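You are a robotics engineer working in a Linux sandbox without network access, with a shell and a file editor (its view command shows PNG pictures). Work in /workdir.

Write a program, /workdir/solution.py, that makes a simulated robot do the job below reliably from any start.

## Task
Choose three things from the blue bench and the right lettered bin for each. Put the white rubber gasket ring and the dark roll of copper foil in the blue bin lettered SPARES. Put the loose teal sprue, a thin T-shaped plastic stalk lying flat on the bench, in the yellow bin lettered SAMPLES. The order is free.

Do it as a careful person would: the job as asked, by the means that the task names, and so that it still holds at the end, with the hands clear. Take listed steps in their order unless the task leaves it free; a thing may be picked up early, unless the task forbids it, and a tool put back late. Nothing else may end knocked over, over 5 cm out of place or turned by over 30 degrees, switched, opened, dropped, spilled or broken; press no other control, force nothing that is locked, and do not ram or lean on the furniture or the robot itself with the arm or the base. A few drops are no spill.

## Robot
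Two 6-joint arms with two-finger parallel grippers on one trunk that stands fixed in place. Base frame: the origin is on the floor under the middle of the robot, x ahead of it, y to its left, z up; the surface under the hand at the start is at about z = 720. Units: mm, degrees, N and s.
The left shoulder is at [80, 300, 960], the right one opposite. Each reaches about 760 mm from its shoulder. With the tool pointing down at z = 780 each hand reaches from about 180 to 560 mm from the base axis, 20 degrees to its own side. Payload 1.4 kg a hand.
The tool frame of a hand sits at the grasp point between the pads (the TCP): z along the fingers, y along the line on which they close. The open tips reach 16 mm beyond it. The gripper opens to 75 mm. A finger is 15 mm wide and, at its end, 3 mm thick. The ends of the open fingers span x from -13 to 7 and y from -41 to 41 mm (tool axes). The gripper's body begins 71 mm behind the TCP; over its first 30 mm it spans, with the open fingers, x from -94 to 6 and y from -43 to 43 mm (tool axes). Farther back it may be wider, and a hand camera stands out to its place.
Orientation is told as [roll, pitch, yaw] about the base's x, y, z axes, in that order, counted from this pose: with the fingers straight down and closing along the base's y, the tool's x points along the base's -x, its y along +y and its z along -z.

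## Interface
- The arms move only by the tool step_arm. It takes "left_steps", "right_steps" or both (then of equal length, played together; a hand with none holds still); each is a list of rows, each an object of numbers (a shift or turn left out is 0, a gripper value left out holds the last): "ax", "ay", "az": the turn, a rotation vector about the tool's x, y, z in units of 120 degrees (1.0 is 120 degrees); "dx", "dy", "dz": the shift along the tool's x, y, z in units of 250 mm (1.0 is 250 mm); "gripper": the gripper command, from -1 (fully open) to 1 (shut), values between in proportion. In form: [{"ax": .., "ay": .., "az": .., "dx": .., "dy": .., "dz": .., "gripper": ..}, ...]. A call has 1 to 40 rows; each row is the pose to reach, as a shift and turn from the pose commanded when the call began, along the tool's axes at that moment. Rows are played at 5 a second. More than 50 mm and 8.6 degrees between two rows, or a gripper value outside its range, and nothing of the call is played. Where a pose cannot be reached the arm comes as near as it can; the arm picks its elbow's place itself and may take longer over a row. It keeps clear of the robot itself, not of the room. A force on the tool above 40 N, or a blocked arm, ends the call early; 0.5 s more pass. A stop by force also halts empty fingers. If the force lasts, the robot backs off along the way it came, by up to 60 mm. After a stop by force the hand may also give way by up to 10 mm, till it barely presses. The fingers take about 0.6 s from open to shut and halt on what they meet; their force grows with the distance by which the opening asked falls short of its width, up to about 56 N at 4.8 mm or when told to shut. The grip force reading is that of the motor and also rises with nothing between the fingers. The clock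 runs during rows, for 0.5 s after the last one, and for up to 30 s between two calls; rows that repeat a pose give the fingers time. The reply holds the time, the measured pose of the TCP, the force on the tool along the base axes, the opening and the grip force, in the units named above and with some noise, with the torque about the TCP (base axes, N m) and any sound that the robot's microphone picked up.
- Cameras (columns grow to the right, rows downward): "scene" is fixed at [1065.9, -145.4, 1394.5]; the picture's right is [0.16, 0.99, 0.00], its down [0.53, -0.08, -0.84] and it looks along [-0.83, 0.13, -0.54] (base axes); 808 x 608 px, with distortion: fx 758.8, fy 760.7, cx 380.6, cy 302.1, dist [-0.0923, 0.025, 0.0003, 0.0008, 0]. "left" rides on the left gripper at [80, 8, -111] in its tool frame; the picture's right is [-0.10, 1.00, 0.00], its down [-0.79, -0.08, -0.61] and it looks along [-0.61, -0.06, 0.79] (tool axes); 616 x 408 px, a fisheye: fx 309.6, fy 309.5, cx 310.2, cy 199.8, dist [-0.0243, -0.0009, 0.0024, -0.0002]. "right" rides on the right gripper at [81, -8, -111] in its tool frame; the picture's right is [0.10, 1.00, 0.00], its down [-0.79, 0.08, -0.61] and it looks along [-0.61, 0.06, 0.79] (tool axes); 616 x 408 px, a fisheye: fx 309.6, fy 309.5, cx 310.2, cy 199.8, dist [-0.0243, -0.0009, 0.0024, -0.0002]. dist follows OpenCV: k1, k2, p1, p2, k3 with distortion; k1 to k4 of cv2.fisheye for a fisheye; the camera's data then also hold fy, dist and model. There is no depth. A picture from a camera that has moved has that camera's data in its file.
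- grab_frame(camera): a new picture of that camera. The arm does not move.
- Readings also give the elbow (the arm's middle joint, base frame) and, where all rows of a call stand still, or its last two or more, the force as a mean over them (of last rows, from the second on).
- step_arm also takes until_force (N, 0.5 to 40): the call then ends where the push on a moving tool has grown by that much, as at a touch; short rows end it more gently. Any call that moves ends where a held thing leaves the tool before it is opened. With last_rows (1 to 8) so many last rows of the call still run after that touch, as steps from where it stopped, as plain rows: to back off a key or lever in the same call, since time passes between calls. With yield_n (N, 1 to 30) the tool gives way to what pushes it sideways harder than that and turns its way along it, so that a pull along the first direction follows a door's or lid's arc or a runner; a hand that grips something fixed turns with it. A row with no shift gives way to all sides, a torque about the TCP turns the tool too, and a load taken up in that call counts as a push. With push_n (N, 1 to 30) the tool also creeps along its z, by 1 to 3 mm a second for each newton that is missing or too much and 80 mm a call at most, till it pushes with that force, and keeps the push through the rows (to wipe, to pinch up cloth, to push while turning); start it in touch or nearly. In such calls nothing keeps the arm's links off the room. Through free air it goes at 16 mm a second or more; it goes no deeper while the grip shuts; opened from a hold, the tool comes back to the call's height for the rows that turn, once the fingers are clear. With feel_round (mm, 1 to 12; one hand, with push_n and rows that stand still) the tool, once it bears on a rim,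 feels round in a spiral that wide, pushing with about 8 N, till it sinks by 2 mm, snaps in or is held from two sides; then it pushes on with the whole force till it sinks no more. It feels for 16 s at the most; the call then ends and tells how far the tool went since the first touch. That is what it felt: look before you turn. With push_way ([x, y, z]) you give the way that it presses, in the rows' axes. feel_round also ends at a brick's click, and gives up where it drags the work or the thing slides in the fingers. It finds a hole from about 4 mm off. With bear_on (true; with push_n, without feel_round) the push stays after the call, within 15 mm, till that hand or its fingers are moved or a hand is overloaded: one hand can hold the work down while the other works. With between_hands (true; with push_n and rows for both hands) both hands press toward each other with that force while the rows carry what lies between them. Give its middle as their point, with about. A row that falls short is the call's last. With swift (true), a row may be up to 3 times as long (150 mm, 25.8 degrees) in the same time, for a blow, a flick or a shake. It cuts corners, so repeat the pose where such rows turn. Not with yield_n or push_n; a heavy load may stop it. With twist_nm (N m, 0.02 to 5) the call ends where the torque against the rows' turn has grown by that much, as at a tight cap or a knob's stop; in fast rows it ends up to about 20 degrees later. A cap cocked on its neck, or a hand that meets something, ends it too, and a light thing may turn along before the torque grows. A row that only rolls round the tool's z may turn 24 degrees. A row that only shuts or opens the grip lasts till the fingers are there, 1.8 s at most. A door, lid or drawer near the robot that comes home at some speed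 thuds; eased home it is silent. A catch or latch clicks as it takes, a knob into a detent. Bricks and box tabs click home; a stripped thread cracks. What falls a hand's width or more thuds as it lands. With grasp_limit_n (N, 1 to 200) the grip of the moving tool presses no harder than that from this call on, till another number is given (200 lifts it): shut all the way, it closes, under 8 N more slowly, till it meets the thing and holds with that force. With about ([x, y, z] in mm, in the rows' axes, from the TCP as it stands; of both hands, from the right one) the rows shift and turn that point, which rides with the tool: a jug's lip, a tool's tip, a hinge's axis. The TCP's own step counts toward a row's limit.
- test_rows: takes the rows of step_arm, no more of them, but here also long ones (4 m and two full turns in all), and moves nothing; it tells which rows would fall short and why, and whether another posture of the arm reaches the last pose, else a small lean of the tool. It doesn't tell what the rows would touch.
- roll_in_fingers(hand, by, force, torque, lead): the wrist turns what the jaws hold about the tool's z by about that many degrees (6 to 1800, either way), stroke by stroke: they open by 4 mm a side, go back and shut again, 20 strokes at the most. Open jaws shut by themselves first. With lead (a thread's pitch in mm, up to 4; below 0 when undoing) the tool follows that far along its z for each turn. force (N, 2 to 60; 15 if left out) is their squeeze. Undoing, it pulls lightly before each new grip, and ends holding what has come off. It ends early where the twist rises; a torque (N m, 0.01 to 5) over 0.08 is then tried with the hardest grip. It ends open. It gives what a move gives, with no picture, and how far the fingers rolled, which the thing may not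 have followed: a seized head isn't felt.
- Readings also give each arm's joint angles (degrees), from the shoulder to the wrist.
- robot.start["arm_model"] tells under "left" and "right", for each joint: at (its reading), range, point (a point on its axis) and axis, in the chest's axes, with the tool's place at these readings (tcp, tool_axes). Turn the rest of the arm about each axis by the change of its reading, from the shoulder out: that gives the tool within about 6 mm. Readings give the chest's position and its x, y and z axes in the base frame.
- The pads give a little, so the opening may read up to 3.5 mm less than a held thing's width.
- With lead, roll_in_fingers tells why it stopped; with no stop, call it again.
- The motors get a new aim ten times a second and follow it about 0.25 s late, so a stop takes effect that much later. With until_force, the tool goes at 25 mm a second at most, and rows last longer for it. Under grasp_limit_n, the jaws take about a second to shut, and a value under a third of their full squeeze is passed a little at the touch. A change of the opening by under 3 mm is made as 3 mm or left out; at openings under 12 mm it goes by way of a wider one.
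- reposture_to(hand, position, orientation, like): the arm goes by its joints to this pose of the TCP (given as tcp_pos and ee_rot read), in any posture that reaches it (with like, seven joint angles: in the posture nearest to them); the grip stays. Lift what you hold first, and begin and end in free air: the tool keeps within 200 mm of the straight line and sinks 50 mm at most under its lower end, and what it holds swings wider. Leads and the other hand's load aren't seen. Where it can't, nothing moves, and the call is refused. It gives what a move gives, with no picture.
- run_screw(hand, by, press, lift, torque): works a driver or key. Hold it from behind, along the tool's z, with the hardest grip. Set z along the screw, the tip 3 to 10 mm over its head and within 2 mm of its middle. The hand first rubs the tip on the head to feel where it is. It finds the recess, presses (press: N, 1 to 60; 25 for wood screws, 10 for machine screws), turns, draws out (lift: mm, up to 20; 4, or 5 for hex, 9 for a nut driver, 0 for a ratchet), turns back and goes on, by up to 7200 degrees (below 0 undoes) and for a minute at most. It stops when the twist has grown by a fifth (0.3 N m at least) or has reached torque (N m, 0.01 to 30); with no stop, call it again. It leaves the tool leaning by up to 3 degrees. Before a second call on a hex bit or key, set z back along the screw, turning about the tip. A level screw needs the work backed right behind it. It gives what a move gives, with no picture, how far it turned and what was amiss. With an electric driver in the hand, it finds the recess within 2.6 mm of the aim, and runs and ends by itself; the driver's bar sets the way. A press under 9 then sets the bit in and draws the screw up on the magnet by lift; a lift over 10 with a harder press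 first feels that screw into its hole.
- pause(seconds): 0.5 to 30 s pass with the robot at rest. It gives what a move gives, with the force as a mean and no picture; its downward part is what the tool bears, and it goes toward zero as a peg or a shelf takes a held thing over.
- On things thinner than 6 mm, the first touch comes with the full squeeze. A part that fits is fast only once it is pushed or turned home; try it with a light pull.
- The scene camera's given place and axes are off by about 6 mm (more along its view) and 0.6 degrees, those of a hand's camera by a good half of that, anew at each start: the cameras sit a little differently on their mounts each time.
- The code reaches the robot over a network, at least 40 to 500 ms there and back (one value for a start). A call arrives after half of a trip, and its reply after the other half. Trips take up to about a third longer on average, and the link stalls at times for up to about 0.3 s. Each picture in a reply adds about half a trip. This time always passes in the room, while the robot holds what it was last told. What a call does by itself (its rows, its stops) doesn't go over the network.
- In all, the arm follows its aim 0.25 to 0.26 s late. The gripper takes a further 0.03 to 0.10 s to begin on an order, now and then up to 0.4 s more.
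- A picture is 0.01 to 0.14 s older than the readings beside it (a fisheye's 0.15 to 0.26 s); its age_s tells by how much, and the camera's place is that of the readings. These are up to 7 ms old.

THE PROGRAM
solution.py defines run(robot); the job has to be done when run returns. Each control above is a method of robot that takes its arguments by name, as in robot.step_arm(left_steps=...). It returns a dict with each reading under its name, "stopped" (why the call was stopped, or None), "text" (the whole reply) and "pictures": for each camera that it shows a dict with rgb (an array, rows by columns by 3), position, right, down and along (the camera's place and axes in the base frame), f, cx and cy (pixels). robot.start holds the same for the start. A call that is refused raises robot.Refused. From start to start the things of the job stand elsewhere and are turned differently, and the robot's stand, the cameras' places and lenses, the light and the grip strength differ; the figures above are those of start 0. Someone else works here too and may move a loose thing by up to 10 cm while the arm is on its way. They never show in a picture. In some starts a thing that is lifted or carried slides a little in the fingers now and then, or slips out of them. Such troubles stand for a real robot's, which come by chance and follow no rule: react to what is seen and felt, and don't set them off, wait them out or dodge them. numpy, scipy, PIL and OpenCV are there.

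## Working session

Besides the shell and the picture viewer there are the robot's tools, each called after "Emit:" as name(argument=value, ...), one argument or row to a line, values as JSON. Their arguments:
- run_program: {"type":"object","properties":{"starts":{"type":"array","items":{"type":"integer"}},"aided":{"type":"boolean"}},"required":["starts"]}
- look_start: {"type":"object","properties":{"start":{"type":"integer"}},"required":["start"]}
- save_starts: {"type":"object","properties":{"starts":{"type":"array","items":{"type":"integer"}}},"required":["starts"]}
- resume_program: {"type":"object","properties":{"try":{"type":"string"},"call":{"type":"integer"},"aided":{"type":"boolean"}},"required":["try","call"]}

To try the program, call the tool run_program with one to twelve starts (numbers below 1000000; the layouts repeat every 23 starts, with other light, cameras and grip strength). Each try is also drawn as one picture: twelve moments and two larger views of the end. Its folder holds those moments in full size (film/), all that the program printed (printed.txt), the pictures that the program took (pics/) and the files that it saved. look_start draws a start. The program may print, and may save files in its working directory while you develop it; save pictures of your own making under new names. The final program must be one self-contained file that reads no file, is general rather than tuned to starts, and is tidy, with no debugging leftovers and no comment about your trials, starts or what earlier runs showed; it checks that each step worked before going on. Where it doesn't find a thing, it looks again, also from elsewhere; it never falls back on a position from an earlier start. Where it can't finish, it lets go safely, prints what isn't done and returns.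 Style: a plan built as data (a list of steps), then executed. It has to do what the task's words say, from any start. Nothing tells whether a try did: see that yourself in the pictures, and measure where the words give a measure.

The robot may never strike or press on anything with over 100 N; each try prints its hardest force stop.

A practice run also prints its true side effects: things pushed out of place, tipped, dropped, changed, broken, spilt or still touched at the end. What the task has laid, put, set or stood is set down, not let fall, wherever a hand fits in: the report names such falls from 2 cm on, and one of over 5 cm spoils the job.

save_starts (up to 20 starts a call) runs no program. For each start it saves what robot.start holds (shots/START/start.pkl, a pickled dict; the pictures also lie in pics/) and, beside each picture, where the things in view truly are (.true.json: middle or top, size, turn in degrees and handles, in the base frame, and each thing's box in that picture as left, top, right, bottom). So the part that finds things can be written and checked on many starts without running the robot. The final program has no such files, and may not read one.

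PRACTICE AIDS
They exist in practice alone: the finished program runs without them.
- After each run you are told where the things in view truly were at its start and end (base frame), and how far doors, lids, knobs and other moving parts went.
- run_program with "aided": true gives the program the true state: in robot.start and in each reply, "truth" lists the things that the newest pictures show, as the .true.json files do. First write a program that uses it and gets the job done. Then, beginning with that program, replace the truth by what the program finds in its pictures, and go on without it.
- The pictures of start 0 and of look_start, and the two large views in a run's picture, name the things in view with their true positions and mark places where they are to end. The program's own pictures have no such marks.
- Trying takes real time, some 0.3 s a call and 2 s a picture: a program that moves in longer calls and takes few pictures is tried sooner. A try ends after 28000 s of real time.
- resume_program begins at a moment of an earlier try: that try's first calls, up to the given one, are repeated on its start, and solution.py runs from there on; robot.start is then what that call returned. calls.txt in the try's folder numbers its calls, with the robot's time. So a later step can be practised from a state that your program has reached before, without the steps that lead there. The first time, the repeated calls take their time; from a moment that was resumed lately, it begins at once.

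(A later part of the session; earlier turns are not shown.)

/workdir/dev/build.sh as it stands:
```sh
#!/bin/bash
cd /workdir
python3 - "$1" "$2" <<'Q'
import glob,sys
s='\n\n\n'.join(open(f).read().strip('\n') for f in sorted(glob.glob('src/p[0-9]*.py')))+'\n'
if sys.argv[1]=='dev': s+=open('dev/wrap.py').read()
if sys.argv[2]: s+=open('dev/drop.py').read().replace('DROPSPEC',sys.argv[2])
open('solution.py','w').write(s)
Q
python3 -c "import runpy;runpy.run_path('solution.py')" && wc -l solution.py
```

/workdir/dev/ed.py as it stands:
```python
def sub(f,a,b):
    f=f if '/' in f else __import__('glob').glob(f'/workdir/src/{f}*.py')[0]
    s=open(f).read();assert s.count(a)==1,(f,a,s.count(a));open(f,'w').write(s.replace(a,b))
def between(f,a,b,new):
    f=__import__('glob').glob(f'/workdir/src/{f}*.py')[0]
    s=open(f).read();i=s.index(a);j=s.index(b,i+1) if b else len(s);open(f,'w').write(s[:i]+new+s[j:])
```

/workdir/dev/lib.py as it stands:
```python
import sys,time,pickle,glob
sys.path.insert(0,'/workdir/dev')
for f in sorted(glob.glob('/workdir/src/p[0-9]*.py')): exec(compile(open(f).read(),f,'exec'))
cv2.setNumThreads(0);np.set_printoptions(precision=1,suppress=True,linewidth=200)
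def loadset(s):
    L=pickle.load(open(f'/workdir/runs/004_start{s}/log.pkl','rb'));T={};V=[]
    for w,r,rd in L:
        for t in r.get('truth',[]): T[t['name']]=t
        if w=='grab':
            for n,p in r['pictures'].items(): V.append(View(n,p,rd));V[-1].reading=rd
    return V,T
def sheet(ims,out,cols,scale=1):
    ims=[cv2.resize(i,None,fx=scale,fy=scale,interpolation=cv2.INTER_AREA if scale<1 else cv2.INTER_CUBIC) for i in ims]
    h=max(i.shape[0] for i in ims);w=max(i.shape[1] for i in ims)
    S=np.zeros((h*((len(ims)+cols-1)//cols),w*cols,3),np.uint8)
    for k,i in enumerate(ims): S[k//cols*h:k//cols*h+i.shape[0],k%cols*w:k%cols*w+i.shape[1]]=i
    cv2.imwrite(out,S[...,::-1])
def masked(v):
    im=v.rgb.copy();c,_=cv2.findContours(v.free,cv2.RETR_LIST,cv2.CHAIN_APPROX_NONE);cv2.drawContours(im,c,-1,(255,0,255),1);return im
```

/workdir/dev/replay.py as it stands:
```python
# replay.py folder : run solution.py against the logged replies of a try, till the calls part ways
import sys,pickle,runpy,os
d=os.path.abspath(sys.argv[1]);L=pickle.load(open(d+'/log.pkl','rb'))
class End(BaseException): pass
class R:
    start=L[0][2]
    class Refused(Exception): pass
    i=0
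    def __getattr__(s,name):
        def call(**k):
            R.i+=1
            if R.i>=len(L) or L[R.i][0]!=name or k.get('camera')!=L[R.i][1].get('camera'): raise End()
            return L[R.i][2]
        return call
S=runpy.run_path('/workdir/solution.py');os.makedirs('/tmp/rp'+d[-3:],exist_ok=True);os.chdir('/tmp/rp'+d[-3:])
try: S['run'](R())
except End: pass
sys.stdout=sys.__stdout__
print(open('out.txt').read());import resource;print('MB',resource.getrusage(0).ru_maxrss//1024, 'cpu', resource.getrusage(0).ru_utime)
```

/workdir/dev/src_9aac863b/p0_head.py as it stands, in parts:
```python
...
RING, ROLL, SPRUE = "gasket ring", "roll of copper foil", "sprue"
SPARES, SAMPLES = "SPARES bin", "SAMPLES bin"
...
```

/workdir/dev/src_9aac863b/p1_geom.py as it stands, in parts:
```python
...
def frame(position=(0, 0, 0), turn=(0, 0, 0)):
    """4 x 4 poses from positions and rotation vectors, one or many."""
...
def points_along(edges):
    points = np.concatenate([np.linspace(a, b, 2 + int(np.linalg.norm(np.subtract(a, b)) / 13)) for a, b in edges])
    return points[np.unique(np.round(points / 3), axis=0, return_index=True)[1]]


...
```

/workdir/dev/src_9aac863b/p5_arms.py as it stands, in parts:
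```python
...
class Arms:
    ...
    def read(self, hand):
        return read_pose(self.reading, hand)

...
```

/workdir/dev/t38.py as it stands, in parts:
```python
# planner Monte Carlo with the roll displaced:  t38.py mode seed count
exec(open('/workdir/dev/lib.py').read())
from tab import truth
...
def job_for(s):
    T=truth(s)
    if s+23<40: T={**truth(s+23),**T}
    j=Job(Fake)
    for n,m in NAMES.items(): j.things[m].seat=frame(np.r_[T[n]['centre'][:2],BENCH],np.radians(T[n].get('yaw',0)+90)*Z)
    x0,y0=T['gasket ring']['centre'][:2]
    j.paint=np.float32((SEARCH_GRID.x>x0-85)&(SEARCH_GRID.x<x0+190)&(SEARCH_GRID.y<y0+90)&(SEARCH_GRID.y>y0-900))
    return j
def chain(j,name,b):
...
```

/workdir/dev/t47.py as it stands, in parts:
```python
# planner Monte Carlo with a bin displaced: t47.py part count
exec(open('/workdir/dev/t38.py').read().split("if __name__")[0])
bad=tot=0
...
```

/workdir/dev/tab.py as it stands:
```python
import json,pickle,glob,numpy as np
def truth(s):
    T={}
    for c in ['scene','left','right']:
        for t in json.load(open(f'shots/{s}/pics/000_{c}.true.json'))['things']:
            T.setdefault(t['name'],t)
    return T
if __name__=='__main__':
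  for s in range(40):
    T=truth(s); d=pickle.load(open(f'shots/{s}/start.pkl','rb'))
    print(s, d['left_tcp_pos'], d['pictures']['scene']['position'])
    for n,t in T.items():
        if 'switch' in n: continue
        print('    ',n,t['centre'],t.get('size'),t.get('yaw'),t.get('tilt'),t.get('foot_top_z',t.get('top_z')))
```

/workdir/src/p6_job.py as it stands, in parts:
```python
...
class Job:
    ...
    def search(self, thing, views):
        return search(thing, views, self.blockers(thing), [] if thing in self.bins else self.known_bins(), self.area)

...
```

Emit:
run_program(
  starts=[268,270,273,277],
  aided=true,
)

```text
start 268: the program ran to its end; ended at 369 s after 139 calls; force stops 0; side effects: foil roll was dropped, not set down; roll of copper foil was let fall 12 cm into its place; picture: runs/035_start268/film.png
truly, at the start (base frame, mm): gasket ring middle [405.0, 365.0, 723.0]; spares bin middle [461.0, 241.0, 782.0], turned -98.0 degrees; roll of copper foil middle [526.0, 1.0, 762.0], turned -45.0 degrees; plastic sprue middle [389.0, -67.0, 723.0], turned -90.0 degrees; sample bin middle [417.0, -246.0, 782.0], turned -174.0 degrees; gasket pick middle [657.0, -252.0, 728.0], turned -86.0 degrees; white rag middle [645.0, -38.0, 724.0], its own corners [[658.0, 44.0, 728.0], [702.0, -101.0, 722.0], [618.0, -110.0, 724.0], [583.0, 12.0, 723.0]], 91% lying open; gasket tray middle [715.0, -480.0, 731.0], turned -90.0 degrees
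truly, at the end (base frame, mm): gasket ring middle [401.0, 231.0, 727.0]; spares bin middle [462.0, 240.0, 782.0], turned -97.0 degrees; roll of copper foil middle [516.0, 247.0, 754.0], turned -3.0 degrees; plastic sprue middle [398.0, -234.0, 727.0], turned -175.0 degrees; sample bin middle [417.0, -246.0, 782.0], turned -174.0 degrees
truly, parts that move: power switch of the foil press turns from 0 (shut) to 90 (open) degrees: 90 at the start, 90 to 90 on the way, 90 at the end; heat switch of the foil press turns from 0 (shut) to 90 (open) degrees: 90 at the start, 90 to 90 on the way, 90 at the end; dwell switch of the foil press turns from 0 (shut) to 90 (open) degrees: 0 at the start, 0 to 0 on the way, 0 at the end; heated die of the foil press slides from 0 (shut) to 56 (open) mm: -0 at the start, -0 to -0 on the way, -0 at the end
Trying again, as a move was stopped by a made slip

start 270: the program ran to its end; ended at 295 s after 131 calls; force stops 0; side effects: none; picture: runs/035_start270/film.png
truly, at the start (base frame, mm): gasket ring middle [405.0, 365.0, 723.0]; spares bin middle [534.0, 198.0, 782.0], turned -56.0 degrees; roll of copper foil middle [507.0, 9.0, 762.0], turned -60.0 degrees; plastic sprue middle [389.0, -67.0, 723.0], turned -90.0 degrees; sample bin middle [464.0, -337.0, 782.0], turned -123.0 degrees; gasket pick middle [657.0, -252.0, 728.0], turned -86.0 degrees; white rag middle [645.0, -38.0, 724.0], its own corners [[658.0, 44.0, 728.0], [702.0, -101.0, 722.0], [618.0, -110.0, 724.0], [583.0, 12.0, 723.0]], 91% lying open; gasket tray middle [715.0, -480.0, 731.0], turned -90.0 degrees
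truly, at the end (base frame, mm): gasket ring middle [499.0, 149.0, 727.0]; spares bin middle [534.0, 198.0, 782.0], turned -55.0 degrees; roll of copper foil middle [558.0, 217.0, 766.0], turned -56.0 degrees; plastic sprue middle [451.0, -330.0, 727.0], turned -123.0 degrees; sample bin middle [464.0, -337.0, 782.0], turned -123.0 degrees
truly, parts that move: power switch of the foil press turns from 0 (shut) to 90 (open) degrees: 90 at the start, 90 to 90 on the way, 90 at the end; heat switch of the foil press turns from 0 (shut) to 90 (open) degrees: 90 at the start, 90 to 90 on the way, 90 at the end; dwell switch of the foil press turns from 0 (shut) to 90 (open) degrees: 0 at the start, 0 to 0 on the way, 0 at the end; heated die of the foil press slides from 0 (shut) to 56 (open) mm: -0 at the start, -0 to -0 on the way, -0 at the end
Trying again, as the left hand was stopped by a made slip

start 273: the program ran to its end; ended at 299 s after 133 calls; force stops 0; side effects: none; picture: runs/035_start273/film.png
truly, at the start (base frame, mm): gasket ring middle [405.0, 365.0, 723.0]; spares bin middle [487.0, 205.0, 782.0], turned -64.0 degrees; roll of copper foil middle [495.0, 11.0, 762.0], turned 110.0 degrees; plastic sprue middle [389.0, -67.0, 723.0], turned -90.0 degrees; sample bin middle [489.0, -298.0, 782.0], turned -18.0 degrees; gasket pick middle [657.0, -252.0, 728.0], turned -86.0 degrees; white rag middle [645.0, -38.0, 724.0], its own corners [[658.0, 44.0, 728.0], [702.0, -101.0, 722.0], [618.0, -110.0, 724.0], [583.0, 12.0, 723.0]], 91% lying open; gasket tray middle [715.0, -480.0, 731.0], turned -90.0 degrees
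truly, at the end (base frame, mm): gasket ring middle [448.0, 163.0, 727.0]; spares bin middle [487.0, 205.0, 782.0], turned -63.0 degrees; roll of copper foil middle [522.0, 213.0, 766.0], turned 92.0 degrees; plastic sprue middle [488.0, -312.0, 727.0], turned -18.0 degrees; sample bin middle [489.0, -298.0, 782.0], turned -18.0 degrees
truly, parts that move: power switch of the foil press turns from 0 (shut) to 90 (open) degrees: 90 at the start, 90 to 90 on the way, 90 at the end; heat switch of the foil press turns from 0 (shut) to 90 (open) degrees: 90 at the start, 90 to 90 on the way, 90 at the end; dwell switch of the foil press turns from 0 (shut) to 90 (open) degrees: 0 at the start, 0 to 0 on the way, 0 at the end; heated die of the foil press slides from 0 (shut) to 56 (open) mm: -0 at the start, -0 to -0 on the way, -0 at the end
Trying again, as the left hand was stopped by a made slip

start 277: the program ran to its end; ended at 385 s after 155 calls; force stops 0; side effects: spares bin was pushed out of place; picture: runs/035_start277/film.png
truly, at the start (base frame, mm): gasket ring middle [405.0, 315.0, 723.0]; spares bin middle [562.0, 165.0, 782.0], turned 4.0 degrees; roll of copper foil middle [392.0, -37.0, 762.0], turned -170.0 degrees; plastic sprue middle [389.0, -117.0, 723.0], turned -90.0 degrees; sample bin middle [496.0, -355.0, 782.0], turned -165.0 degrees; gasket pick middle [657.0, -302.0, 728.0], turned -86.0 degrees; white rag middle [645.0, -88.0, 724.0], its own corners [[658.0, -6.0, 728.0], [702.0, -151.0, 722.0], [618.0, -160.0, 724.0], [583.0, -38.0, 723.0]], 91% lying open; gasket tray middle [715.0, -530.0, 731.0], turned -90.0 degrees
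truly, at the end (base frame, mm): gasket ring middle [575.0, 201.0, 727.0]; spares bin middle [493.0, 233.0, 782.0], turned 94.0 degrees; roll of copper foil middle [548.0, 197.0, 773.0], turned -42.0 degrees; plastic sprue middle [495.0, -340.0, 727.0], turned -165.0 degrees; sample bin middle [495.0, -355.0, 782.0], turned -165.0 degrees
truly, parts that move: power switch of the foil press turns from 0 (shut) to 90 (open) degrees: 90 at the start, 90 to 90 on the way, 90 at the end; heat switch of the foil press turns from 0 (shut) to 90 (open) degrees: 90 at the start, 90 to 90 on the way, 90 at the end; heated die of the foil press slides from 0 (shut) to 56 (open) mm: -0 at the start, -0 to -0 on the way, -0 at the end; dwell switch of the foil press turns from 0 (shut) to 90 (open) degrees: 0 at the start, 0 to 0 on the way, 0 at the end
Trying again, as a move was stopped by a made slip
Trying again, as the SPARES bin moved
```

```bash
cd /workdir; for s in 268 277; do echo == $s; sed -n '/MADE SLIP/,/PLAN sprue/p' runs/035_start$s/out.txt | grep "TRUTH\|PLAN\|Trying\|grasp_limit\|push_n\|search roll" | sed 's/lag\[[^]]*\]//; s/  */ /g; s/roll of copper foil/roll/' | cut -c1-125 | head -30; done
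```

```text
== 268
Trying again, as a move was stopped by a made slip
 63 173.2 l n 3 at[480.8 224.9 993.1] F[-2.1, 0.9, -1.4] w74.9 g0.1 75.0 ['grasp_limit_n'] 
 search roll 3 0.49/0.48 [ 578. -617.7 720. 0. ]
 search roll 3 0.79/2.00 [455.2 241.8 724. 73.3]
 PLAN roll left cost 132 lean 23 tilt 18 from [454.7 237.4 756.3] to [506.8 249.8 756.3] seat [507. 245.4 724. -97.2]
 search roll 1 0.43/1.00 [348. 469.3 720. 5.1]
 search roll 1 0.43/1.00 [348. 469.2 720. 5. ]
 TRUTH roll [459.0, 243.0, 754.0] 163.0 90
 81 217.8 l n 7 at[449.4 241.5 756.4] F[-1.5, 0.0, 1.9] w60.2 g40.1 0 ['grasp_limit_n'] 
 TRUTH roll [467.0, 235.0, 933.0] 164.0 89
 TRUTH roll [443.0, 252.0, 933.0] 59.0 110
 TRUTH roll [494.0, 252.0, 934.0] -8.0 93
 TRUTH roll [507.0, 247.0, 912.0] -4.0 90
 TRUTH roll [508.0, 246.0, 882.0] -3.0 90
 TRUTH roll [510.0, 246.0, 836.0] -3.0 90
 TRUTH roll [508.0, 247.0, 795.0] -3.0 90
 TRUTH roll [510.0, 247.0, 768.0] -3.0 90
 91 246.7 l n 8 at[506.5 251.9 769.1] F[-3.4, -1.0, 0.7] w60.2 g40.7 ['push_n', 'push_way'] 
 TRUTH roll [515.0, 247.0, 754.0] -3.0 90
 92 249.5 l n 8 at[511.6 251.8 754.7] F[-1.3, -0.2, 2.8] w60.2 g40.2 ['push_n', 'push_way'] 
 93 252.2 l n 8 at[513.3 251.5 754.7] F[-3.1, 0.5, 4.2] w60.2 g40.1 ['push_n', 'push_way'] 
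 94 254.6 l n 3 at[513.6 250.6 755.2] F[-0.6, -0.6, 0.0] w74.9 g0.0 75.0 ['grasp_limit_n'] 
 PLAN sprue right cost 22 lean 10 tilt -12 from [396.1 -64. 736.9] to [ 395.2 -247. 740.9] seat [ 391.6 -237.6 724. -83.9]
== 277
Trying again, as a move was stopped by a made slip
 64 155.2 l n 3 at[540.9 122.5 989. ] F[0.7, 0.2, -0.4] w75.0 g0.0 75.0 ['grasp_limit_n'] 
 search roll 3 0.66/1.60 [527.3 100.1 724. 0. ]
 search roll 3 0.40/1.04 [521.1 90.4 724. 50.8]
 PLAN roll left cost 68 lean 16 tilt 0 from [527.3 103. 793.2] to [560.4 194.9 793.2] seat [563.3 195.1 724. 4.1]
 TRUTH gasket ring [561.0, 107.0, 727.0] None None
 TRUTH spares bin [566.0, 162.0, 782.0] 1.0 0
 79 192.5 l n 7 at[527.4 103.4 791.3] F[-4.9, 1.6, 1.8] w62.2 g42.2 0 ['grasp_limit_n'] 
 TRUTH gasket ring [556.0, 74.0, 889.0] None None
 TRUTH spares bin [568.0, 145.0, 939.0] 1.0 10
 TRUTH roll [528.0, 88.0, 931.0] -134.0 10
 TRUTH gasket ring [555.0, 69.0, 911.0] None None
 TRUTH spares bin [569.0, 144.0, 960.0] 1.0 12
 TRUTH roll [530.0, 87.0, 952.0] -134.0 13
 TRUTH gasket ring [582.0, 194.0, 927.0] None None
 TRUTH spares bin [493.0, 229.0, 965.0] 93.0 11
 TRUTH roll [550.0, 192.0, 969.0] -42.0 10
 TRUTH gasket ring [582.0, 200.0, 901.0] None None
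 TRUTH spares bin [493.0, 233.0, 942.0] 94.0 9
 TRUTH roll [551.0, 197.0, 944.0] -41.0 8
 TRUTH gasket ring [582.0, 200.0, 850.0] None None
 TRUTH spares bin [497.0, 233.0, 899.0] 94.0 4
 TRUTH roll [555.0, 197.0, 895.0] -41.0 2
 TRUTH gasket ring [580.0, 200.0, 806.0] None None
 TRUTH spares bin [496.0, 234.0, 858.0] 94.0 2
 TRUTH roll [554.0, 197.0, 853.0] -41.0 1
 TRUTH gasket ring [579.0, 200.0, 770.0] None None
 TRUTH spares bin [495.0, 233.0, 821.0] 94.0 3
 TRUTH roll [553.0, 197.0, 816.0] -41.0 1
 TRUTH gasket ring [578.0, 200.0, 744.0] None None
```

```bash
cd /workdir
python3 - <<'E'
import sys; sys.path.insert(0,'/workdir/dev')
from ed import sub
sub('p1','''    """Points along the edges of the gripper, its camera and the camera's stalk."""
''','''    """Points along the edges of the gripper, its camera and the camera's stalk, and across its jaws."""
''')
sub('p1','''    return points_along(edges + [((-15, y, -118), (76, y, -118)) for y in (-9, 9)])
''','''    stalk = [((-15, y, -118), (76, y, -118)) for y in (-9, 9)]
    return points_along(edges + stalk + [((0, -gap / 2, 12), (0, gap / 2, 12))])
''')
E
cat > dev/t52.py <<'E'
exec(open('/workdir/dev/t38.py').read().split("if __name__")[0])
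j=job_for(1); j.things[RING].seat=frame((561,107,724)); j.things[ROLL].seat=frame((527.3,100.1,724)); j.things[SPARES].seat=frame((564,165,720),np.radians(94)*Z)
print('277 case',chain(j,ROLL,SPARES))
for s in range(23):
    j=job_for(s); print(s,[' > '.join(chain(j,n,b)) for n,b in((RING,SPARES),(ROLL,SPARES),(SPRUE,SAMPLES))],flush=True)
E
(python3 dev/t52.py > /tmp/new.txt 2>&1 & (sed 's#/workdir/src/#/workdir/dev/src_9aac863b/#' dev/lib.py > /tmp/lib_old.py; sed 's#/workdir/dev/lib.py#/tmp/lib_old.py#' dev/t38.py > /tmp/t38_old.py; sed 's#/workdir/dev/t38.py#/tmp/t38_old.py#' dev/t52.py > /tmp/t52_old.py; python3 /tmp/t52_old.py > /tmp/old.txt 2>&1); wait); wc -l /tmp/new.txt /tmp/old.txt; diff /tmp/old.txt /tmp/new.txt; head -3 /tmp/new.txt
```

```text
  24 /tmp/new.txt
  24 /tmp/old.txt
  48 total
277 case ['NONE']
0 ['l c26 ln-20,0', 'l c17 ln30,0', 'r c8 ln10,0']
1 ['l c37 ln-10,-12', 'l c18 ln24,0', 'r c9 ln10,0']
```

```bash
cd /workdir && sed -n '1,/MADE SLIP/p' runs/035_start277/out.txt | grep "SPARES bin" | cut -c1-110 | tail -4; cat > dev/t53.py <<'E'
exec(open('/workdir/dev/t38.py').read().split("if __name__")[0])
import re
m=re.search(r'search SPARES bin \d+ \S+ \[(.*?)\]',open('/workdir/runs/035_start277/out.txt').read()); x,y,z,a=map(float,m.group(1).split())
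for dx in (0,1,2,3):
    j=job_for(1); j.things[RING].seat=frame((561,107,724)); j.things[ROLL].seat=frame((527.3,100.1,724)); j.things[SPARES].seat=frame((x+dx,y,720),np.radians(a)*Z)
    print(x+dx,y,a,chain(j,ROLL,SPARES))
E
echo new; python3 dev/t53.py; echo old; sed 's#/workdir/dev/t38.py#/tmp/t38_old.py#' dev/t53.py > /tmp/t53_old.py; python3 /tmp/t53_old.py
```

```text
   SURVEY SPARES bin [3.4 0.2] 0.1
      refine SPARES bin ['l', 's'] 0.65/1.58 [565.5 166.5 720.   94.2] shift [0.1 1.3 0.  0.1]
      refine SPARES bin ['l', 's'] 0.72/1.43 [566.6 163.  720.   93.9] shift [ 1.2 -2.2  0.  -0.1]
      refine SPARES bin ['l', 's'] 0.59/1.37 [565.6 164.2 720.   94.2] shift [ 0.1 -0.9  0.   0.1]
new
565.4 165.2 94.1 ['NONE']
566.4 165.2 94.1 ['NONE']
567.4 165.2 94.1 ['NONE']
568.4 165.2 94.1 ['NONE']
old
565.4 165.2 94.1 ['l c66 ln16,0']
566.4 165.2 94.1 ['l c61 ln16,0']
567.4 165.2 94.1 ['l c56 ln16,0']
568.4 165.2 94.1 ['l c55 ln16,0']
```

```bash
cd /workdir && dev/build.sh dev && python3 dev/replay.py runs/022_start2003 | tail -2; dev/build.sh && md5sum solution.py && grep -c "development" solution.py; awk 'length>120' solution.py | wc -l; python3 -m pyflakes solution.py 2>&1 | head -3
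```

```text
1568 solution.py

MB 412 cpu 101.532437
1499 solution.py
bd5db74bbb58669386dcc15c23fe8f90  solution.py
0
0
python3.13: No module named pyflakes
```

Emit:
run_program(
  starts=[2053,2054,2055,2056,2057,2058,2059,2060],
)

```text
start 2053: the program ran to its end; ended at 329 s after 125 calls; force stops 0; side effects: none; picture: runs/036_start2053/film.png
truly, at the start (base frame, mm): gasket ring middle [355.0, 365.0, 723.0]; spares bin middle [465.0, 187.0, 782.0], turned 110.0 degrees; roll of copper foil middle [450.0, 20.0, 762.0], turned -169.0 degrees; plastic sprue middle [339.0, -67.0, 723.0], turned -90.0 degrees; sample bin middle [420.0, -368.0, 782.0], turned -20.0 degrees; gasket pick middle [607.0, -252.0, 728.0], turned -86.0 degrees; gasket tray middle [665.0, -480.0, 731.0], turned -90.0 degrees; white rag middle [595.0, -38.0, 724.0], its own corners [[608.0, 44.0, 728.0], [652.0, -101.0, 722.0], [568.0, -110.0, 724.0], [533.0, 12.0, 723.0]], 91% lying open; power switch of the foil press middle [784.0, -395.0, 785.0], turned to 90.0 degrees (shut 0.0, open 90.0); heat switch of the foil press middle [784.0, -465.0, 785.0], turned to 90.0 degrees (shut 0.0, open 90.0)
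truly, at the end (base frame, mm): gasket ring middle [424.0, 179.0, 727.0]; spares bin middle [465.0, 187.0, 782.0], turned 110.0 degrees; roll of copper foil middle [514.0, 186.0, 766.0], turned 155.0 degrees; plastic sprue middle [413.0, -377.0, 727.0], turned -20.0 degrees; sample bin middle [420.0, -368.0, 782.0], turned -20.0 degrees
truly, parts that move: power switch of the foil press turns from 0 (shut) to 90 (open) degrees: 90 at the start, 90 to 90 on the way, 90 at the end; heat switch of the foil press turns from 0 (shut) to 90 (open) degrees: 90 at the start, 90 to 90 on the way, 90 at the end; dwell switch of the foil press turns from 0 (shut) to 90 (open) degrees: 0 at the start, 0 to 0 on the way, 0 at the end; heated die of the foil press slides from 0 (shut) to 56 (open) mm: -0 at the start, -0 to -0 on the way, -0 at the end; stamp button of the foil press slides from 0 (shut) to 6 (open) mm: -0 at the start, -0 to -0 on the way, -0 at the end
Trying again, as the roll of copper foil is not where it was

start 2054: the program ran to its end; ended at 270 s after 120 calls; force stops 0; side effects: none; picture: runs/036_start2054/film.png
truly, at the start (base frame, mm): gasket ring middle [355.0, 365.0, 723.0]; spares bin middle [502.0, 238.0, 782.0], turned 168.0 degrees; roll of copper foil middle [467.0, -77.0, 762.0], turned 174.0 degrees; plastic sprue middle [339.0, -67.0, 723.0], turned -90.0 degrees; sample bin middle [400.0, -231.0, 782.0], turned -77.0 degrees; gasket pick middle [607.0, -252.0, 728.0], turned -86.0 degrees; gasket tray middle [665.0, -480.0, 731.0], turned -90.0 degrees; white rag middle [595.0, -38.0, 724.0], its own corners [[608.0, 44.0, 728.0], [652.0, -101.0, 722.0], [568.0, -110.0, 724.0], [533.0, 12.0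, 723.0]], 91% lying open; power switch of the foil press middle [784.0, -395.0, 785.0], turned to 90.0 degrees (shut 0.0, open 90.0); heat switch of the foil press middle [784.0, -465.0, 785.0], turned to 90.0 degrees (shut 0.0, open 90.0)
truly, at the end (base frame, mm): gasket ring middle [507.0, 183.0, 727.0]; spares bin middle [502.0, 238.0, 782.0], turned 168.0 degrees; roll of copper foil middle [524.0, 270.0, 766.0], turned -109.0 degrees; plastic sprue middle [386.0, -235.0, 727.0], turned -76.0 degrees; sample bin middle [400.0, -231.0, 782.0], turned -77.0 degrees; gasket pick middle [607.0, -252.0, 728.0], turned -86.0 degrees
truly, parts that move: power switch of the foil press turns from 0 (shut) to 90 (open) degrees: 90 at the start, 90 to 90 on the way, 90 at the end; heat switch of the foil press turns from 0 (shut) to 90 (open) degrees: 90 at the start, 90 to 90 on the way, 90 at the end; dwell switch of the foil press turns from 0 (shut) to 90 (open) degrees: 0 at the start, 0 to 0 on the way, 0 at the end; heated die of the foil press slides from 0 (shut) to 56 (open) mm: -0 at the start, -0 to -0 on the way, -0 at the end; stamp button of the foil press slides from 0 (shut) to 6 (open) mm: -0 at the start, -0 to -0 on the way, -0 at the end

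start 2055: the program ran to its end; ended at 299 s after 113 calls; force stops 0; side effects: none; picture: runs/036_start2055/film.png
truly, at the start (base frame, mm): gasket ring middle [405.0, 365.0, 723.0]; spares bin middle [487.0, 194.0, 782.0], turned 94.0 degrees; roll of copper foil middle [534.0, 8.0, 762.0], turned 100.0 degrees; plastic sprue middle [389.0, -67.0, 723.0], turned -90.0 degrees; sample bin middle [483.0, -215.0, 782.0], turned -84.0 degrees; gasket pick middle [657.0, -252.0, 728.0], turned -86.0 degrees; white rag middle [645.0, -38.0, 724.0], its own corners [[658.0, 44.0, 728.0], [702.0, -101.0, 722.0], [618.0, -110.0, 724.0], [583.0, 12.0, 723.0]], 91% lying open; gasket tray middle [715.0, -480.0, 731.0], turned -90.0 degrees
truly, at the end (base frame, mm): gasket ring middle [440.0, 174.0, 727.0]; spares bin middle [487.0, 194.0, 782.0], turned 94.0 degrees; roll of copper foil middle [526.0, 185.0, 766.0], turned 30.0 degrees; plastic sprue middle [468.0, -218.0, 727.0], turned -84.0 degrees; sample bin middle [483.0, -215.0, 782.0], turned -84.0 degrees
truly, parts that move: power switch of the foil press turns from 0 (shut) to 90 (open) degrees: 90 at the start, 90 to 90 on the way, 90 at the end; heat switch of the foil press turns from 0 (shut) to 90 (open) degrees: 90 at the start, 90 to 90 on the way, 90 at the end; dwell switch of the foil press turns from 0 (shut) to 90 (open) degrees: 0 at the start, 0 to 0 on the way, 0 at the end; heated die of the foil press slides from 0 (shut) to 56 (open) mm: -0 at the start, -0 to -0 on the way, -0 at the end

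start 2056: the program ran to its end; ended at 258 s after 114 calls; force stops 0; side effects: none; picture: runs/036_start2056/film.png
truly, at the start (base frame, mm): gasket ring middle [355.0, 365.0, 723.0]; spares bin middle [555.0, 224.0, 782.0], turned 160.0 degrees; roll of copper foil middle [457.0, 19.0, 762.0], turned 52.0 degrees; plastic sprue middle [339.0, -67.0, 723.0], turned -90.0 degrees; sample bin middle [405.0, -236.0, 782.0], turned 64.0 degrees; gasket pick middle [607.0, -252.0, 728.0], turned -86.0 degrees; gasket tray middle [665.0, -480.0, 731.0], turned -90.0 degrees; white rag middle [595.0, -38.0, 724.0], its own corners [[608.0, 44.0, 728.0], [652.0, -101.0, 722.0], [568.0, -110.0, 724.0], [533.0, 12.0, 723.0]], 91% lying open; power switch of the foil press middle [784.0, -395.0, 785.0], turned to 90.0 degrees (shut 0.0, open 90.0); heat switch of the foil press middle [784.0, -465.0, 785.0], turned to 90.0 degrees (shut 0.0, open 90.0)
truly, at the end (base frame, mm): gasket ring middle [549.0, 170.0, 727.0]; spares bin middle [553.0, 224.0, 782.0], turned 160.0 degrees; roll of copper foil middle [578.0, 257.0, 766.0], turned 61.0 degrees; plastic sprue middle [389.0, -239.0, 727.0], turned -116.0 degrees; sample bin middle [405.0, -236.0, 782.0], turned 64.0 degrees; gasket pick middle [607.0, -252.0, 728.0], turned -86.0 degrees
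truly, parts that move: power switch of the foil press turns from 0 (shut) to 90 (open) degrees: 90 at the start, 90 to 90 on the way, 90 at the end; heat switch of the foil press turns from 0 (shut) to 90 (open) degrees: 90 at the start, 90 to 90 on the way, 90 at the end; heated die of the foil press slides from 0 (shut) to 56 (open) mm: -0 at the start, -0 to -0 on the way, -0 at the end; dwell switch of the foil press turns from 0 (shut) to 90 (open) degrees: 0 at the start, 0 to 0 on the way, 0 at the end; stamp button of the foil press slides from 0 (shut) to 6 (open) mm: -0 at the start, -0 to -0 on the way, -0 at the end

start 2057: the program ran to its end; ended at 276 s after 111 calls; force stops 0; side effects: none; picture: runs/036_start2057/film.png
truly, at the start (base frame, mm): gasket ring middle [405.0, 365.0, 723.0]; spares bin middle [464.0, 162.0, 782.0], turned -83.0 degrees; roll of copper foil middle [432.0, 6.0, 762.0], turned 79.0 degrees; plastic sprue middle [389.0, -67.0, 723.0], turned -90.0 degrees; sample bin middle [459.0, -232.0, 782.0], turned 90.0 degrees; gasket pick middle [657.0, -252.0, 728.0], turned -86.0 degrees; white rag middle [645.0, -38.0, 724.0], its own corners [[658.0, 44.0, 728.0], [702.0, -101.0, 722.0], [618.0, -110.0, 724.0], [583.0, 12.0, 723.0]], 91% lying open; gasket tray middle [715.0, -480.0, 731.0], turned -90.0 degrees
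truly, at the end (base frame, mm): gasket ring middle [409.0, 137.0, 727.0]; spares bin middle [464.0, 162.0, 782.0], turned -83.0 degrees; roll of copper foil middle [498.0, 152.0, 766.0], turned 56.0 degrees; plastic sprue middle [447.0, -241.0, 727.0], turned -90.0 degrees; sample bin middle [459.0, -232.0, 782.0], turned 90.0 degrees
truly, parts that move: power switch of the foil press turns from 0 (shut) to 90 (open) degrees: 90 at the start, 90 to 90 on the way, 90 at the end; heat switch of the foil press turns from 0 (shut) to 90 (open) degrees: 90 at the start, 90 to 90 on the way, 90 at the end; dwell switch of the foil press turns from 0 (shut) to 90 (open) degrees: 0 at the start, 0 to 0 on the way, 0 at the end; heated die of the foil press slides from 0 (shut) to 56 (open) mm: -0 at the start, -0 to -0 on the way, -0 at the end

start 2058: the program ran to its end; ended at 253 s after 115 calls; force stops 0; side effects: none; picture: runs/036_start2058/film.png
truly, at the start (base frame, mm): gasket ring middle [405.0, 315.0, 723.0]; spares bin middle [476.0, 103.0, 782.0], turned 96.0 degrees; roll of copper foil middle [537.0, -38.0, 762.0], turned 161.0 degrees; plastic sprue middle [389.0, -117.0, 723.0], turned -90.0 degrees; sample bin middle [497.0, -358.0, 782.0], turned -20.0 degrees; gasket pick middle [657.0, -302.0, 728.0], turned -86.0 degrees; white rag middle [645.0, -88.0, 724.0], its own corners [[658.0, -6.0, 728.0], [702.0, -151.0, 722.0], [618.0, -160.0, 724.0], [583.0, -38.0, 723.0]], 91% lying open; gasket tray middle [715.0, -530.0, 731.0], turned -90.0 degrees
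truly, at the end (base frame, mm): gasket ring middle [434.0, 81.0, 727.0]; spares bin middle [476.0, 103.0, 782.0], turned 96.0 degrees; roll of copper foil middle [522.0, 93.0, 766.0], turned 168.0 degrees; plastic sprue middle [489.0, -367.0, 727.0], turned -20.0 degrees; sample bin middle [497.0, -358.0, 782.0], turned -20.0 degrees
truly, parts that move: power switch of the foil press turns from 0 (shut) to 90 (open) degrees: 90 at the start, 90 to 90 on the way, 90 at the end; heat switch of the foil press turns from 0 (shut) to 90 (open) degrees: 90 at the start, 90 to 90 on the way, 90 at the end; heated die of the foil press slides from 0 (shut) to 56 (open) mm: -0 at the start, -0 to -0 on the way, -0 at the end; dwell switch of the foil press turns from 0 (shut) to 90 (open) degrees: 0 at the start, 0 to 0 on the way, 0 at the end

start 2059: the program ran to its end; ended at 297 s after 135 calls; force stops 0; side effects: none; picture: runs/036_start2059/film.png
truly, at the start (base frame, mm): gasket ring middle [455.0, 415.0, 723.0]; spares bin middle [500.0, 245.0, 782.0], turned 72.0 degrees; roll of copper foil middle [563.0, -16.0, 762.0], turned 93.0 degrees; plastic sprue middle [439.0, -17.0, 723.0], turned -90.0 degrees; sample bin middle [467.0, -261.0, 782.0], turned -172.0 degrees; gasket pick middle [707.0, -202.0, 728.0], turned -86.0 degrees; gasket tray middle [765.0, -430.0, 731.0], turned -90.0 degrees
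truly, at the end (base frame, mm): gasket ring middle [452.0, 243.0, 727.0]; spares bin middle [500.0, 245.0, 782.0], turned 72.0 degrees; roll of copper foil middle [542.0, 257.0, 766.0], turned -170.0 degrees; plastic sprue middle [467.0, -250.0, 727.0], turned -173.0 degrees; sample bin middle [467.0, -261.0, 782.0], turned -172.0 degrees
truly, parts that move: heated die of the foil press slides from 0 (shut) to 56 (open) mm: -0 at the start, -0 to -0 on the way, -0 at the end; power switch of the foil press turns from 0 (shut) to 90 (open) degrees: 90 at the start, 90 to 90 on the way, 90 at the end; heat switch of the foil press turns from 0 (shut) to 90 (open) degrees: 90 at the start, 90 to 90 on the way, 90 at the end
Trying again, as the left hand was stopped in row 8 (left hand): the held thing left the tool; the commanded pose is now the measured one

start 2060: the program ran to its end; ended at 249 s after 115 calls; force stops 0; side effects: none; picture: runs/036_start2060/film.png
truly, at the start (base frame, mm): gasket ring middle [405.0, 315.0, 723.0]; spares bin middle [526.0, 181.0, 782.0], turned -174.0 degrees; roll of copper foil middle [506.0, -95.0, 762.0], turned 19.0 degrees; plastic sprue middle [389.0, -117.0, 723.0], turned -90.0 degrees; sample bin middle [478.0, -277.0, 782.0], turned -79.0 degrees; gasket pick middle [657.0, -302.0, 728.0], turned -86.0 degrees; white rag middle [645.0, -88.0, 724.0], its own corners [[658.0, -6.0, 728.0], [702.0, -151.0, 722.0], [618.0, -160.0, 724.0], [583.0, -38.0, 723.0]], 91% lying open; gasket tray middle [715.0, -530.0, 731.0], turned -90.0 degrees
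truly, at the end (base frame, mm): gasket ring middle [503.0, 238.0, 727.0]; spares bin middle [525.0, 181.0, 782.0], turned -174.0 degrees; roll of copper foil middle [544.0, 159.0, 766.0], turned 69.0 degrees; plastic sprue middle [465.0, -280.0, 727.0], turned -79.0 degrees; sample bin middle [478.0, -277.0, 782.0], turned -79.0 degrees
truly, parts that move: power switch of the foil press turns from 0 (shut) to 90 (open) degrees: 90 at the start, 90 to 90 on the way, 90 at the end; heat switch of the foil press turns from 0 (shut) to 90 (open) degrees: 90 at the start, 90 to 90 on the way, 90 at the end; heated die of the foil press slides from 0 (shut) to 56 (open) mm: -0 at the start, -0 to -0 on the way, -0 at the end
```

```bash
cd /workdir && cp solution.py dev/final2.py; md5sum solution.py
```

```text
bd5db74bbb58669386dcc15c23fe8f90  solution.py
```

Emit:
run_program(
  starts=[2061,2062,2063,2064,2066,2067,2072,2111],
)

```text
start 2061: the program ran to its end; ended at 256 s after 115 calls; force stops 0; side effects: none; picture: runs/037_start2061/film.png
truly, at the start (base frame, mm): gasket ring middle [405.0, 315.0, 723.0]; spares bin middle [565.0, 170.0, 782.0], turned 76.0 degrees; roll of copper foil middle [527.0, -70.0, 762.0], turned 165.0 degrees; plastic sprue middle [389.0, -117.0, 723.0], turned -90.0 degrees; sample bin middle [446.0, -326.0, 782.0], turned -70.0 degrees; gasket pick middle [657.0, -302.0, 728.0], turned -86.0 degrees; white rag middle [645.0, -88.0, 724.0], its own corners [[658.0, -6.0, 728.0], [702.0, -151.0, 722.0], [618.0, -160.0, 724.0], [583.0, -38.0, 723.0]], 91% lying open; gasket tray middle [715.0, -530.0, 731.0], turned -90.0 degrees
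truly, at the end (base frame, mm): gasket ring middle [512.0, 164.0, 727.0]; spares bin middle [565.0, 169.0, 782.0], turned 76.0 degrees; roll of copper foil middle [595.0, 187.0, 766.0], turned -125.0 degrees; plastic sprue middle [431.0, -330.0, 727.0], turned -71.0 degrees; sample bin middle [446.0, -326.0, 782.0], turned -71.0 degrees
truly, parts that move: heat switch of the foil press turns from 0 (shut) to 90 (open) degrees: 90 at the start, 90 to 90 on the way, 90 at the end; power switch of the foil press turns from 0 (shut) to 90 (open) degrees: 90 at the start, 90 to 90 on the way, 90 at the end; heated die of the foil press slides from 0 (shut) to 56 (open) mm: -0 at the start, -0 to -0 on the way, -0 at the end

start 2062: the program ran to its end; ended at 247 s after 113 calls; force stops 0; side effects: none; picture: runs/037_start2062/film.png
truly, at the start (base frame, mm): gasket ring middle [405.0, 365.0, 723.0]; spares bin middle [461.0, 241.0, 782.0], turned -98.0 degrees; roll of copper foil middle [526.0, 1.0, 762.0], turned -45.0 degrees; plastic sprue middle [389.0, -67.0, 723.0], turned -90.0 degrees; sample bin middle [417.0, -246.0, 782.0], turned -174.0 degrees; gasket pick middle [657.0, -252.0, 728.0], turned -86.0 degrees; white rag middle [645.0, -38.0, 724.0], its own corners [[658.0, 44.0, 728.0], [702.0, -101.0, 722.0], [618.0, -110.0, 724.0], [583.0, 12.0, 723.0]], 91% lying open; gasket tray middle [715.0, -480.0, 731.0], turned -90.0 degrees
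truly, at the end (base frame, mm): gasket ring middle [403.0, 231.0, 727.0]; spares bin middle [461.0, 241.0, 782.0], turned -97.0 degrees; roll of copper foil middle [497.0, 246.0, 766.0], turned 84.0 degrees; plastic sprue middle [394.0, -234.0, 727.0], turned -174.0 degrees; sample bin middle [417.0, -246.0, 782.0], turned -174.0 degrees
truly, parts that move: power switch of the foil press turns from 0 (shut) to 90 (open) degrees: 90 at the start, 90 to 90 on the way, 90 at the end; heat switch of the foil press turns from 0 (shut) to 90 (open) degrees: 90 at the start, 90 to 90 on the way, 90 at the end; dwell switch of the foil press turns from 0 (shut) to 90 (open) degrees: 0 at the start, 0 to 0 on the way, 0 at the end; heated die of the foil press slides from 0 (shut) to 56 (open) mm: -0 at the start, -0 to -0 on the way, -0 at the end

start 2063: the program ran to its end; ended at 254 s after 113 calls; force stops 0; side effects: none; picture: runs/037_start2063/film.png
truly, at the start (base frame, mm): gasket ring middle [405.0, 315.0, 723.0]; spares bin middle [517.0, 186.0, 782.0], turned -179.0 degrees; roll of copper foil middle [530.0, -111.0, 762.0], turned 77.0 degrees; plastic sprue middle [389.0, -117.0, 723.0], turned -90.0 degrees; sample bin middle [499.0, -279.0, 782.0], turned -91.0 degrees; gasket pick middle [657.0, -302.0, 728.0], turned -86.0 degrees; white rag middle [645.0, -88.0, 724.0], its own corners [[658.0, -6.0, 728.0], [702.0, -151.0, 722.0], [618.0, -160.0, 724.0], [583.0, -38.0, 723.0]], 91% lying open; gasket tray middle [715.0, -530.0, 731.0], turned -90.0 degrees
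truly, at the end (base frame, mm): gasket ring middle [500.0, 238.0, 727.0]; spares bin middle [518.0, 186.0, 782.0], turned -179.0 degrees; roll of copper foil middle [547.0, 161.0, 766.0], turned 120.0 degrees; plastic sprue middle [487.0, -278.0, 727.0], turned -91.0 degrees; sample bin middle [499.0, -279.0, 782.0], turned -91.0 degrees
truly, parts that move: power switch of the foil press turns from 0 (shut) to 90 (open) degrees: 90 at the start, 90 to 90 on the way, 90 at the end; heat switch of the foil press turns from 0 (shut) to 90 (open) degrees: 90 at the start, 90 to 90 on the way, 90 at the end; heated die of the foil press slides from 0 (shut) to 56 (open) mm: -0 at the start, -0 to -0 on the way, -0 at the end

start 2064: the program ran to its end; ended at 248 s after 113 calls; force stops 0; side effects: none; picture: runs/037_start2064/film.png
truly, at the start (base frame, mm): gasket ring middle [405.0, 365.0, 723.0]; spares bin middle [534.0, 198.0, 782.0], turned -56.0 degrees; roll of copper foil middle [507.0, 9.0, 762.0], turned -60.0 degrees; plastic sprue middle [389.0, -67.0, 723.0], turned -90.0 degrees; sample bin middle [464.0, -337.0, 782.0], turned -123.0 degrees; gasket pick middle [657.0, -252.0, 728.0], turned -86.0 degrees; white rag middle [645.0, -38.0, 724.0], its own corners [[658.0, 44.0, 728.0], [702.0, -101.0, 722.0], [618.0, -110.0, 724.0], [583.0, 12.0, 723.0]], 91% lying open; gasket tray middle [715.0, -480.0, 731.0], turned -90.0 degrees
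truly, at the end (base frame, mm): gasket ring middle [497.0, 150.0, 727.0]; spares bin middle [534.0, 199.0, 782.0], turned -56.0 degrees; roll of copper foil middle [569.0, 200.0, 766.0], turned -70.0 degrees; plastic sprue middle [449.0, -330.0, 727.0], turned -123.0 degrees; sample bin middle [464.0, -337.0, 782.0], turned -123.0 degrees
truly, parts that move: power switch of the foil press turns from 0 (shut) to 90 (open) degrees: 90 at the start, 90 to 90 on the way, 90 at the end; heat switch of the foil press turns from 0 (shut) to 90 (open) degrees: 90 at the start, 90 to 90 on the way, 90 at the end; dwell switch of the foil press turns from 0 (shut) to 90 (open) degrees: 0 at the start, 0 to 0 on the way, 0 at the end; heated die of the foil press slides from 0 (shut) to 56 (open) mm: -0 at the start, -0 to -0 on the way, -0 at the end

start 2066: the program ran to its end; ended at 323 s after 134 calls; force stops 0; side effects: none; picture: runs/037_start2066/film.png
truly, at the start (base frame, mm): gasket ring middle [355.0, 365.0, 723.0]; spares bin middle [551.0, 255.0, 782.0], turned 162.0 degrees; roll of copper foil middle [463.0, -7.0, 762.0], turned 74.0 degrees; plastic sprue middle [339.0, -67.0, 723.0], turned -90.0 degrees; sample bin middle [464.0, -289.0, 782.0], turned 0.0 degrees; gasket pick middle [607.0, -252.0, 728.0], turned -86.0 degrees; gasket tray middle [665.0, -480.0, 731.0], turned -90.0 degrees; white rag middle [595.0, -38.0, 724.0], its own corners [[608.0, 44.0, 728.0], [652.0, -101.0, 722.0], [568.0, -110.0, 724.0], [533.0, 12.0, 723.0]], 91% lying open; power switch of the foil press middle [784.0, -395.0, 785.0], turned to 90.0 degrees (shut 0.0, open 90.0); heat switch of the foil press middle [784.0, -465.0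, 785.0], turned to 90.0 degrees (shut 0.0, open 90.0)
truly, at the end (base frame, mm): gasket ring middle [555.0, 200.0, 727.0]; spares bin middle [554.0, 253.0, 782.0], turned 163.0 degrees; roll of copper foil middle [581.0, 287.0, 766.0], turned 87.0 degrees; plastic sprue middle [465.0, -304.0, 727.0], turned 0.0 degrees; sample bin middle [464.0, -289.0, 782.0], turned 0.0 degrees; gasket pick middle [607.0, -252.0, 728.0], turned -86.0 degrees
truly, parts that move: power switch of the foil press turns from 0 (shut) to 90 (open) degrees: 90 at the start, 90 to 90 on the way, 90 at the end; heat switch of the foil press turns from 0 (shut) to 90 (open) degrees: 90 at the start, 90 to 90 on the way, 90 at the end; dwell switch of the foil press turns from 0 (shut) to 90 (open) degrees: 0 at the start, 0 to 0 on the way, 0 at the end; heated die of the foil press slides from 0 (shut) to 56 (open) mm: -0 at the start, -0 to -0 on the way, -0 at the end; stamp button of the foil press slides from 0 (shut) to 6 (open) mm: -0 at the start, -0 to -0 on the way, -0 at the end

start 2067: the program ran to its end; ended at 268 s after 113 calls; force stops 0; side effects: none; picture: runs/037_start2067/film.png
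truly, at the start (base frame, mm): gasket ring middle [405.0, 365.0, 723.0]; spares bin middle [487.0, 205.0, 782.0], turned -64.0 degrees; roll of copper foil middle [495.0, 11.0, 762.0], turned 110.0 degrees; plastic sprue middle [389.0, -67.0, 723.0], turned -90.0 degrees; sample bin middle [489.0, -298.0, 782.0], turned -18.0 degrees; gasket pick middle [657.0, -252.0, 728.0], turned -86.0 degrees; white rag middle [645.0, -38.0, 724.0], its own corners [[658.0, 44.0, 728.0], [702.0, -101.0, 722.0], [618.0, -110.0, 724.0], [583.0, 12.0, 723.0]], 91% lying open; gasket tray middle [715.0, -480.0, 731.0], turned -90.0 degrees
truly, at the end (base frame, mm): gasket ring middle [445.0, 160.0, 727.0]; spares bin middle [487.0, 205.0, 782.0], turned -63.0 degrees; roll of copper foil middle [524.0, 207.0, 766.0], turned 62.0 degrees; plastic sprue middle [487.0, -312.0, 727.0], turned -19.0 degrees; sample bin middle [489.0, -298.0, 782.0], turned -18.0 degrees
truly, parts that move: power switch of the foil press turns from 0 (shut) to 90 (open) degrees: 90 at the start, 90 to 90 on the way, 90 at the end; heat switch of the foil press turns from 0 (shut) to 90 (open) degrees: 90 at the start, 90 to 90 on the way, 90 at the end; dwell switch of the foil press turns from 0 (shut) to 90 (open) degrees: 0 at the start, 0 to 0 on the way, 0 at the end; heated die of the foil press slides from 0 (shut) to 56 (open) mm: -0 at the start, -0 to -0 on the way, -0 at the end

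start 2072: the program ran to its end; ended at 268 s after 113 calls; force stops 0; side effects: none; picture: runs/037_start2072/film.png
truly, at the start (base frame, mm): gasket ring middle [455.0, 365.0, 723.0]; spares bin middle [498.0, 176.0, 782.0], turned -9.0 degrees; roll of copper foil middle [565.0, -75.0, 762.0], turned -178.0 degrees; plastic sprue middle [439.0, -67.0, 723.0], turned -90.0 degrees; sample bin middle [520.0, -310.0, 782.0], turned -147.0 degrees; gasket pick middle [707.0, -252.0, 728.0], turned -86.0 degrees; white rag middle [695.0, -38.0, 724.0], its own corners [[708.0, 44.0, 728.0], [752.0, -101.0, 722.0], [668.0, -110.0, 724.0], [633.0, 12.0, 723.0]], 91% lying open; gasket tray middle [765.0, -480.0, 731.0], turned -90.0 degrees
truly, at the end (base frame, mm): gasket ring middle [495.0, 225.0, 727.0]; spares bin middle [498.0, 176.0, 782.0], turned -8.0 degrees; roll of copper foil middle [513.0, 134.0, 766.0], turned -156.0 degrees; plastic sprue middle [510.0, -302.0, 727.0], turned -147.0 degrees; sample bin middle [520.0, -310.0, 782.0], turned -147.0 degrees
truly, parts that move: heated die of the foil press slides from 0 (shut) to 56 (open) mm: -0 at the start, -0 to -0 on the way, -0 at the end; power switch of the foil press turns from 0 (shut) to 90 (open) degrees: 90 at the start, 90 to 90 on the way, 90 at the end; heat switch of the foil press turns from 0 (shut) to 90 (open) degrees: 90 at the start, 90 to 90 on the way, 90 at the end; dwell switch of the foil press turns from 0 (shut) to 90 (open) degrees: 0 at the start, 0 to 0 on the way, 0 at the end

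start 2111: the program ran to its end; ended at 269 s after 122 calls; force stops 0; side effects: none; picture: runs/037_start2111/film.png
truly, at the start (base frame, mm): gasket ring middle [28.0, 545.0, 723.0]; spares bin middle [288.0, 580.0, 782.0], turned 44.0 degrees; roll of copper foil middle [310.0, 327.0, 762.0], turned -59.0 degrees; plastic sprue middle [323.0, 228.0, 723.0], turned -45.0 degrees; sample bin middle [508.0, 105.0, 782.0], turned 48.0 degrees; white rag middle [483.0, 429.0, 724.0], its own corners [[434.0, 497.0, 728.0], [567.0, 425.0, 722.0], [515.0, 359.0, 724.0], [403.0, 421.0, 723.0]], 91% lying open; heated die of the foil press middle [560.0, 684.0, 977.0], slid to -0.0 (shut 0.0, open 56.0)
truly, at the end (base frame, mm): gasket ring middle [321.0, 521.0, 727.0]; spares bin middle [289.0, 580.0, 782.0], turned 44.0 degrees; roll of copper foil middle [288.0, 603.0, 766.0], turned -91.0 degrees; plastic sprue middle [518.0, 83.0, 727.0], turned -131.0 degrees; sample bin middle [508.0, 104.0, 782.0], turned 48.0 degrees; white rag middle [483.0, 429.0, 724.0], its own corners [[434.0, 497.0, 728.0], [567.0, 425.0, 722.0], [515.0, 359.0, 724.0], [403.0, 421.0, 723.0]], 91% lying open; heated die of the foil press middle [560.0, 684.0, 977.0], slid to -0.0 (shut 0.0, open 56.0); gasket pick middle [643.0, 286.0, 728.0], turned -41.0 degrees
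truly, parts that move: heated die of the foil press slides from 0 (shut) to 56 (open) mm: -0 at the start, -0 to -0 on the way, -0 at the end; power switch of the foil press turns from 0 (shut) to 90 (open) degrees: 90 at the start, 90 to 90 on the way, 90 at the end; heat switch of the foil press turns from 0 (shut) to 90 (open) degrees: 90 at the start, 90 to 90 on the way, 90 at the end; left red cupboard door turns from 0 (shut) to 105 (open) degrees: 0 at the start, 0 to 0 on the way, 0 at the end
Trying again, as the roll of copper foil is not where it was
```

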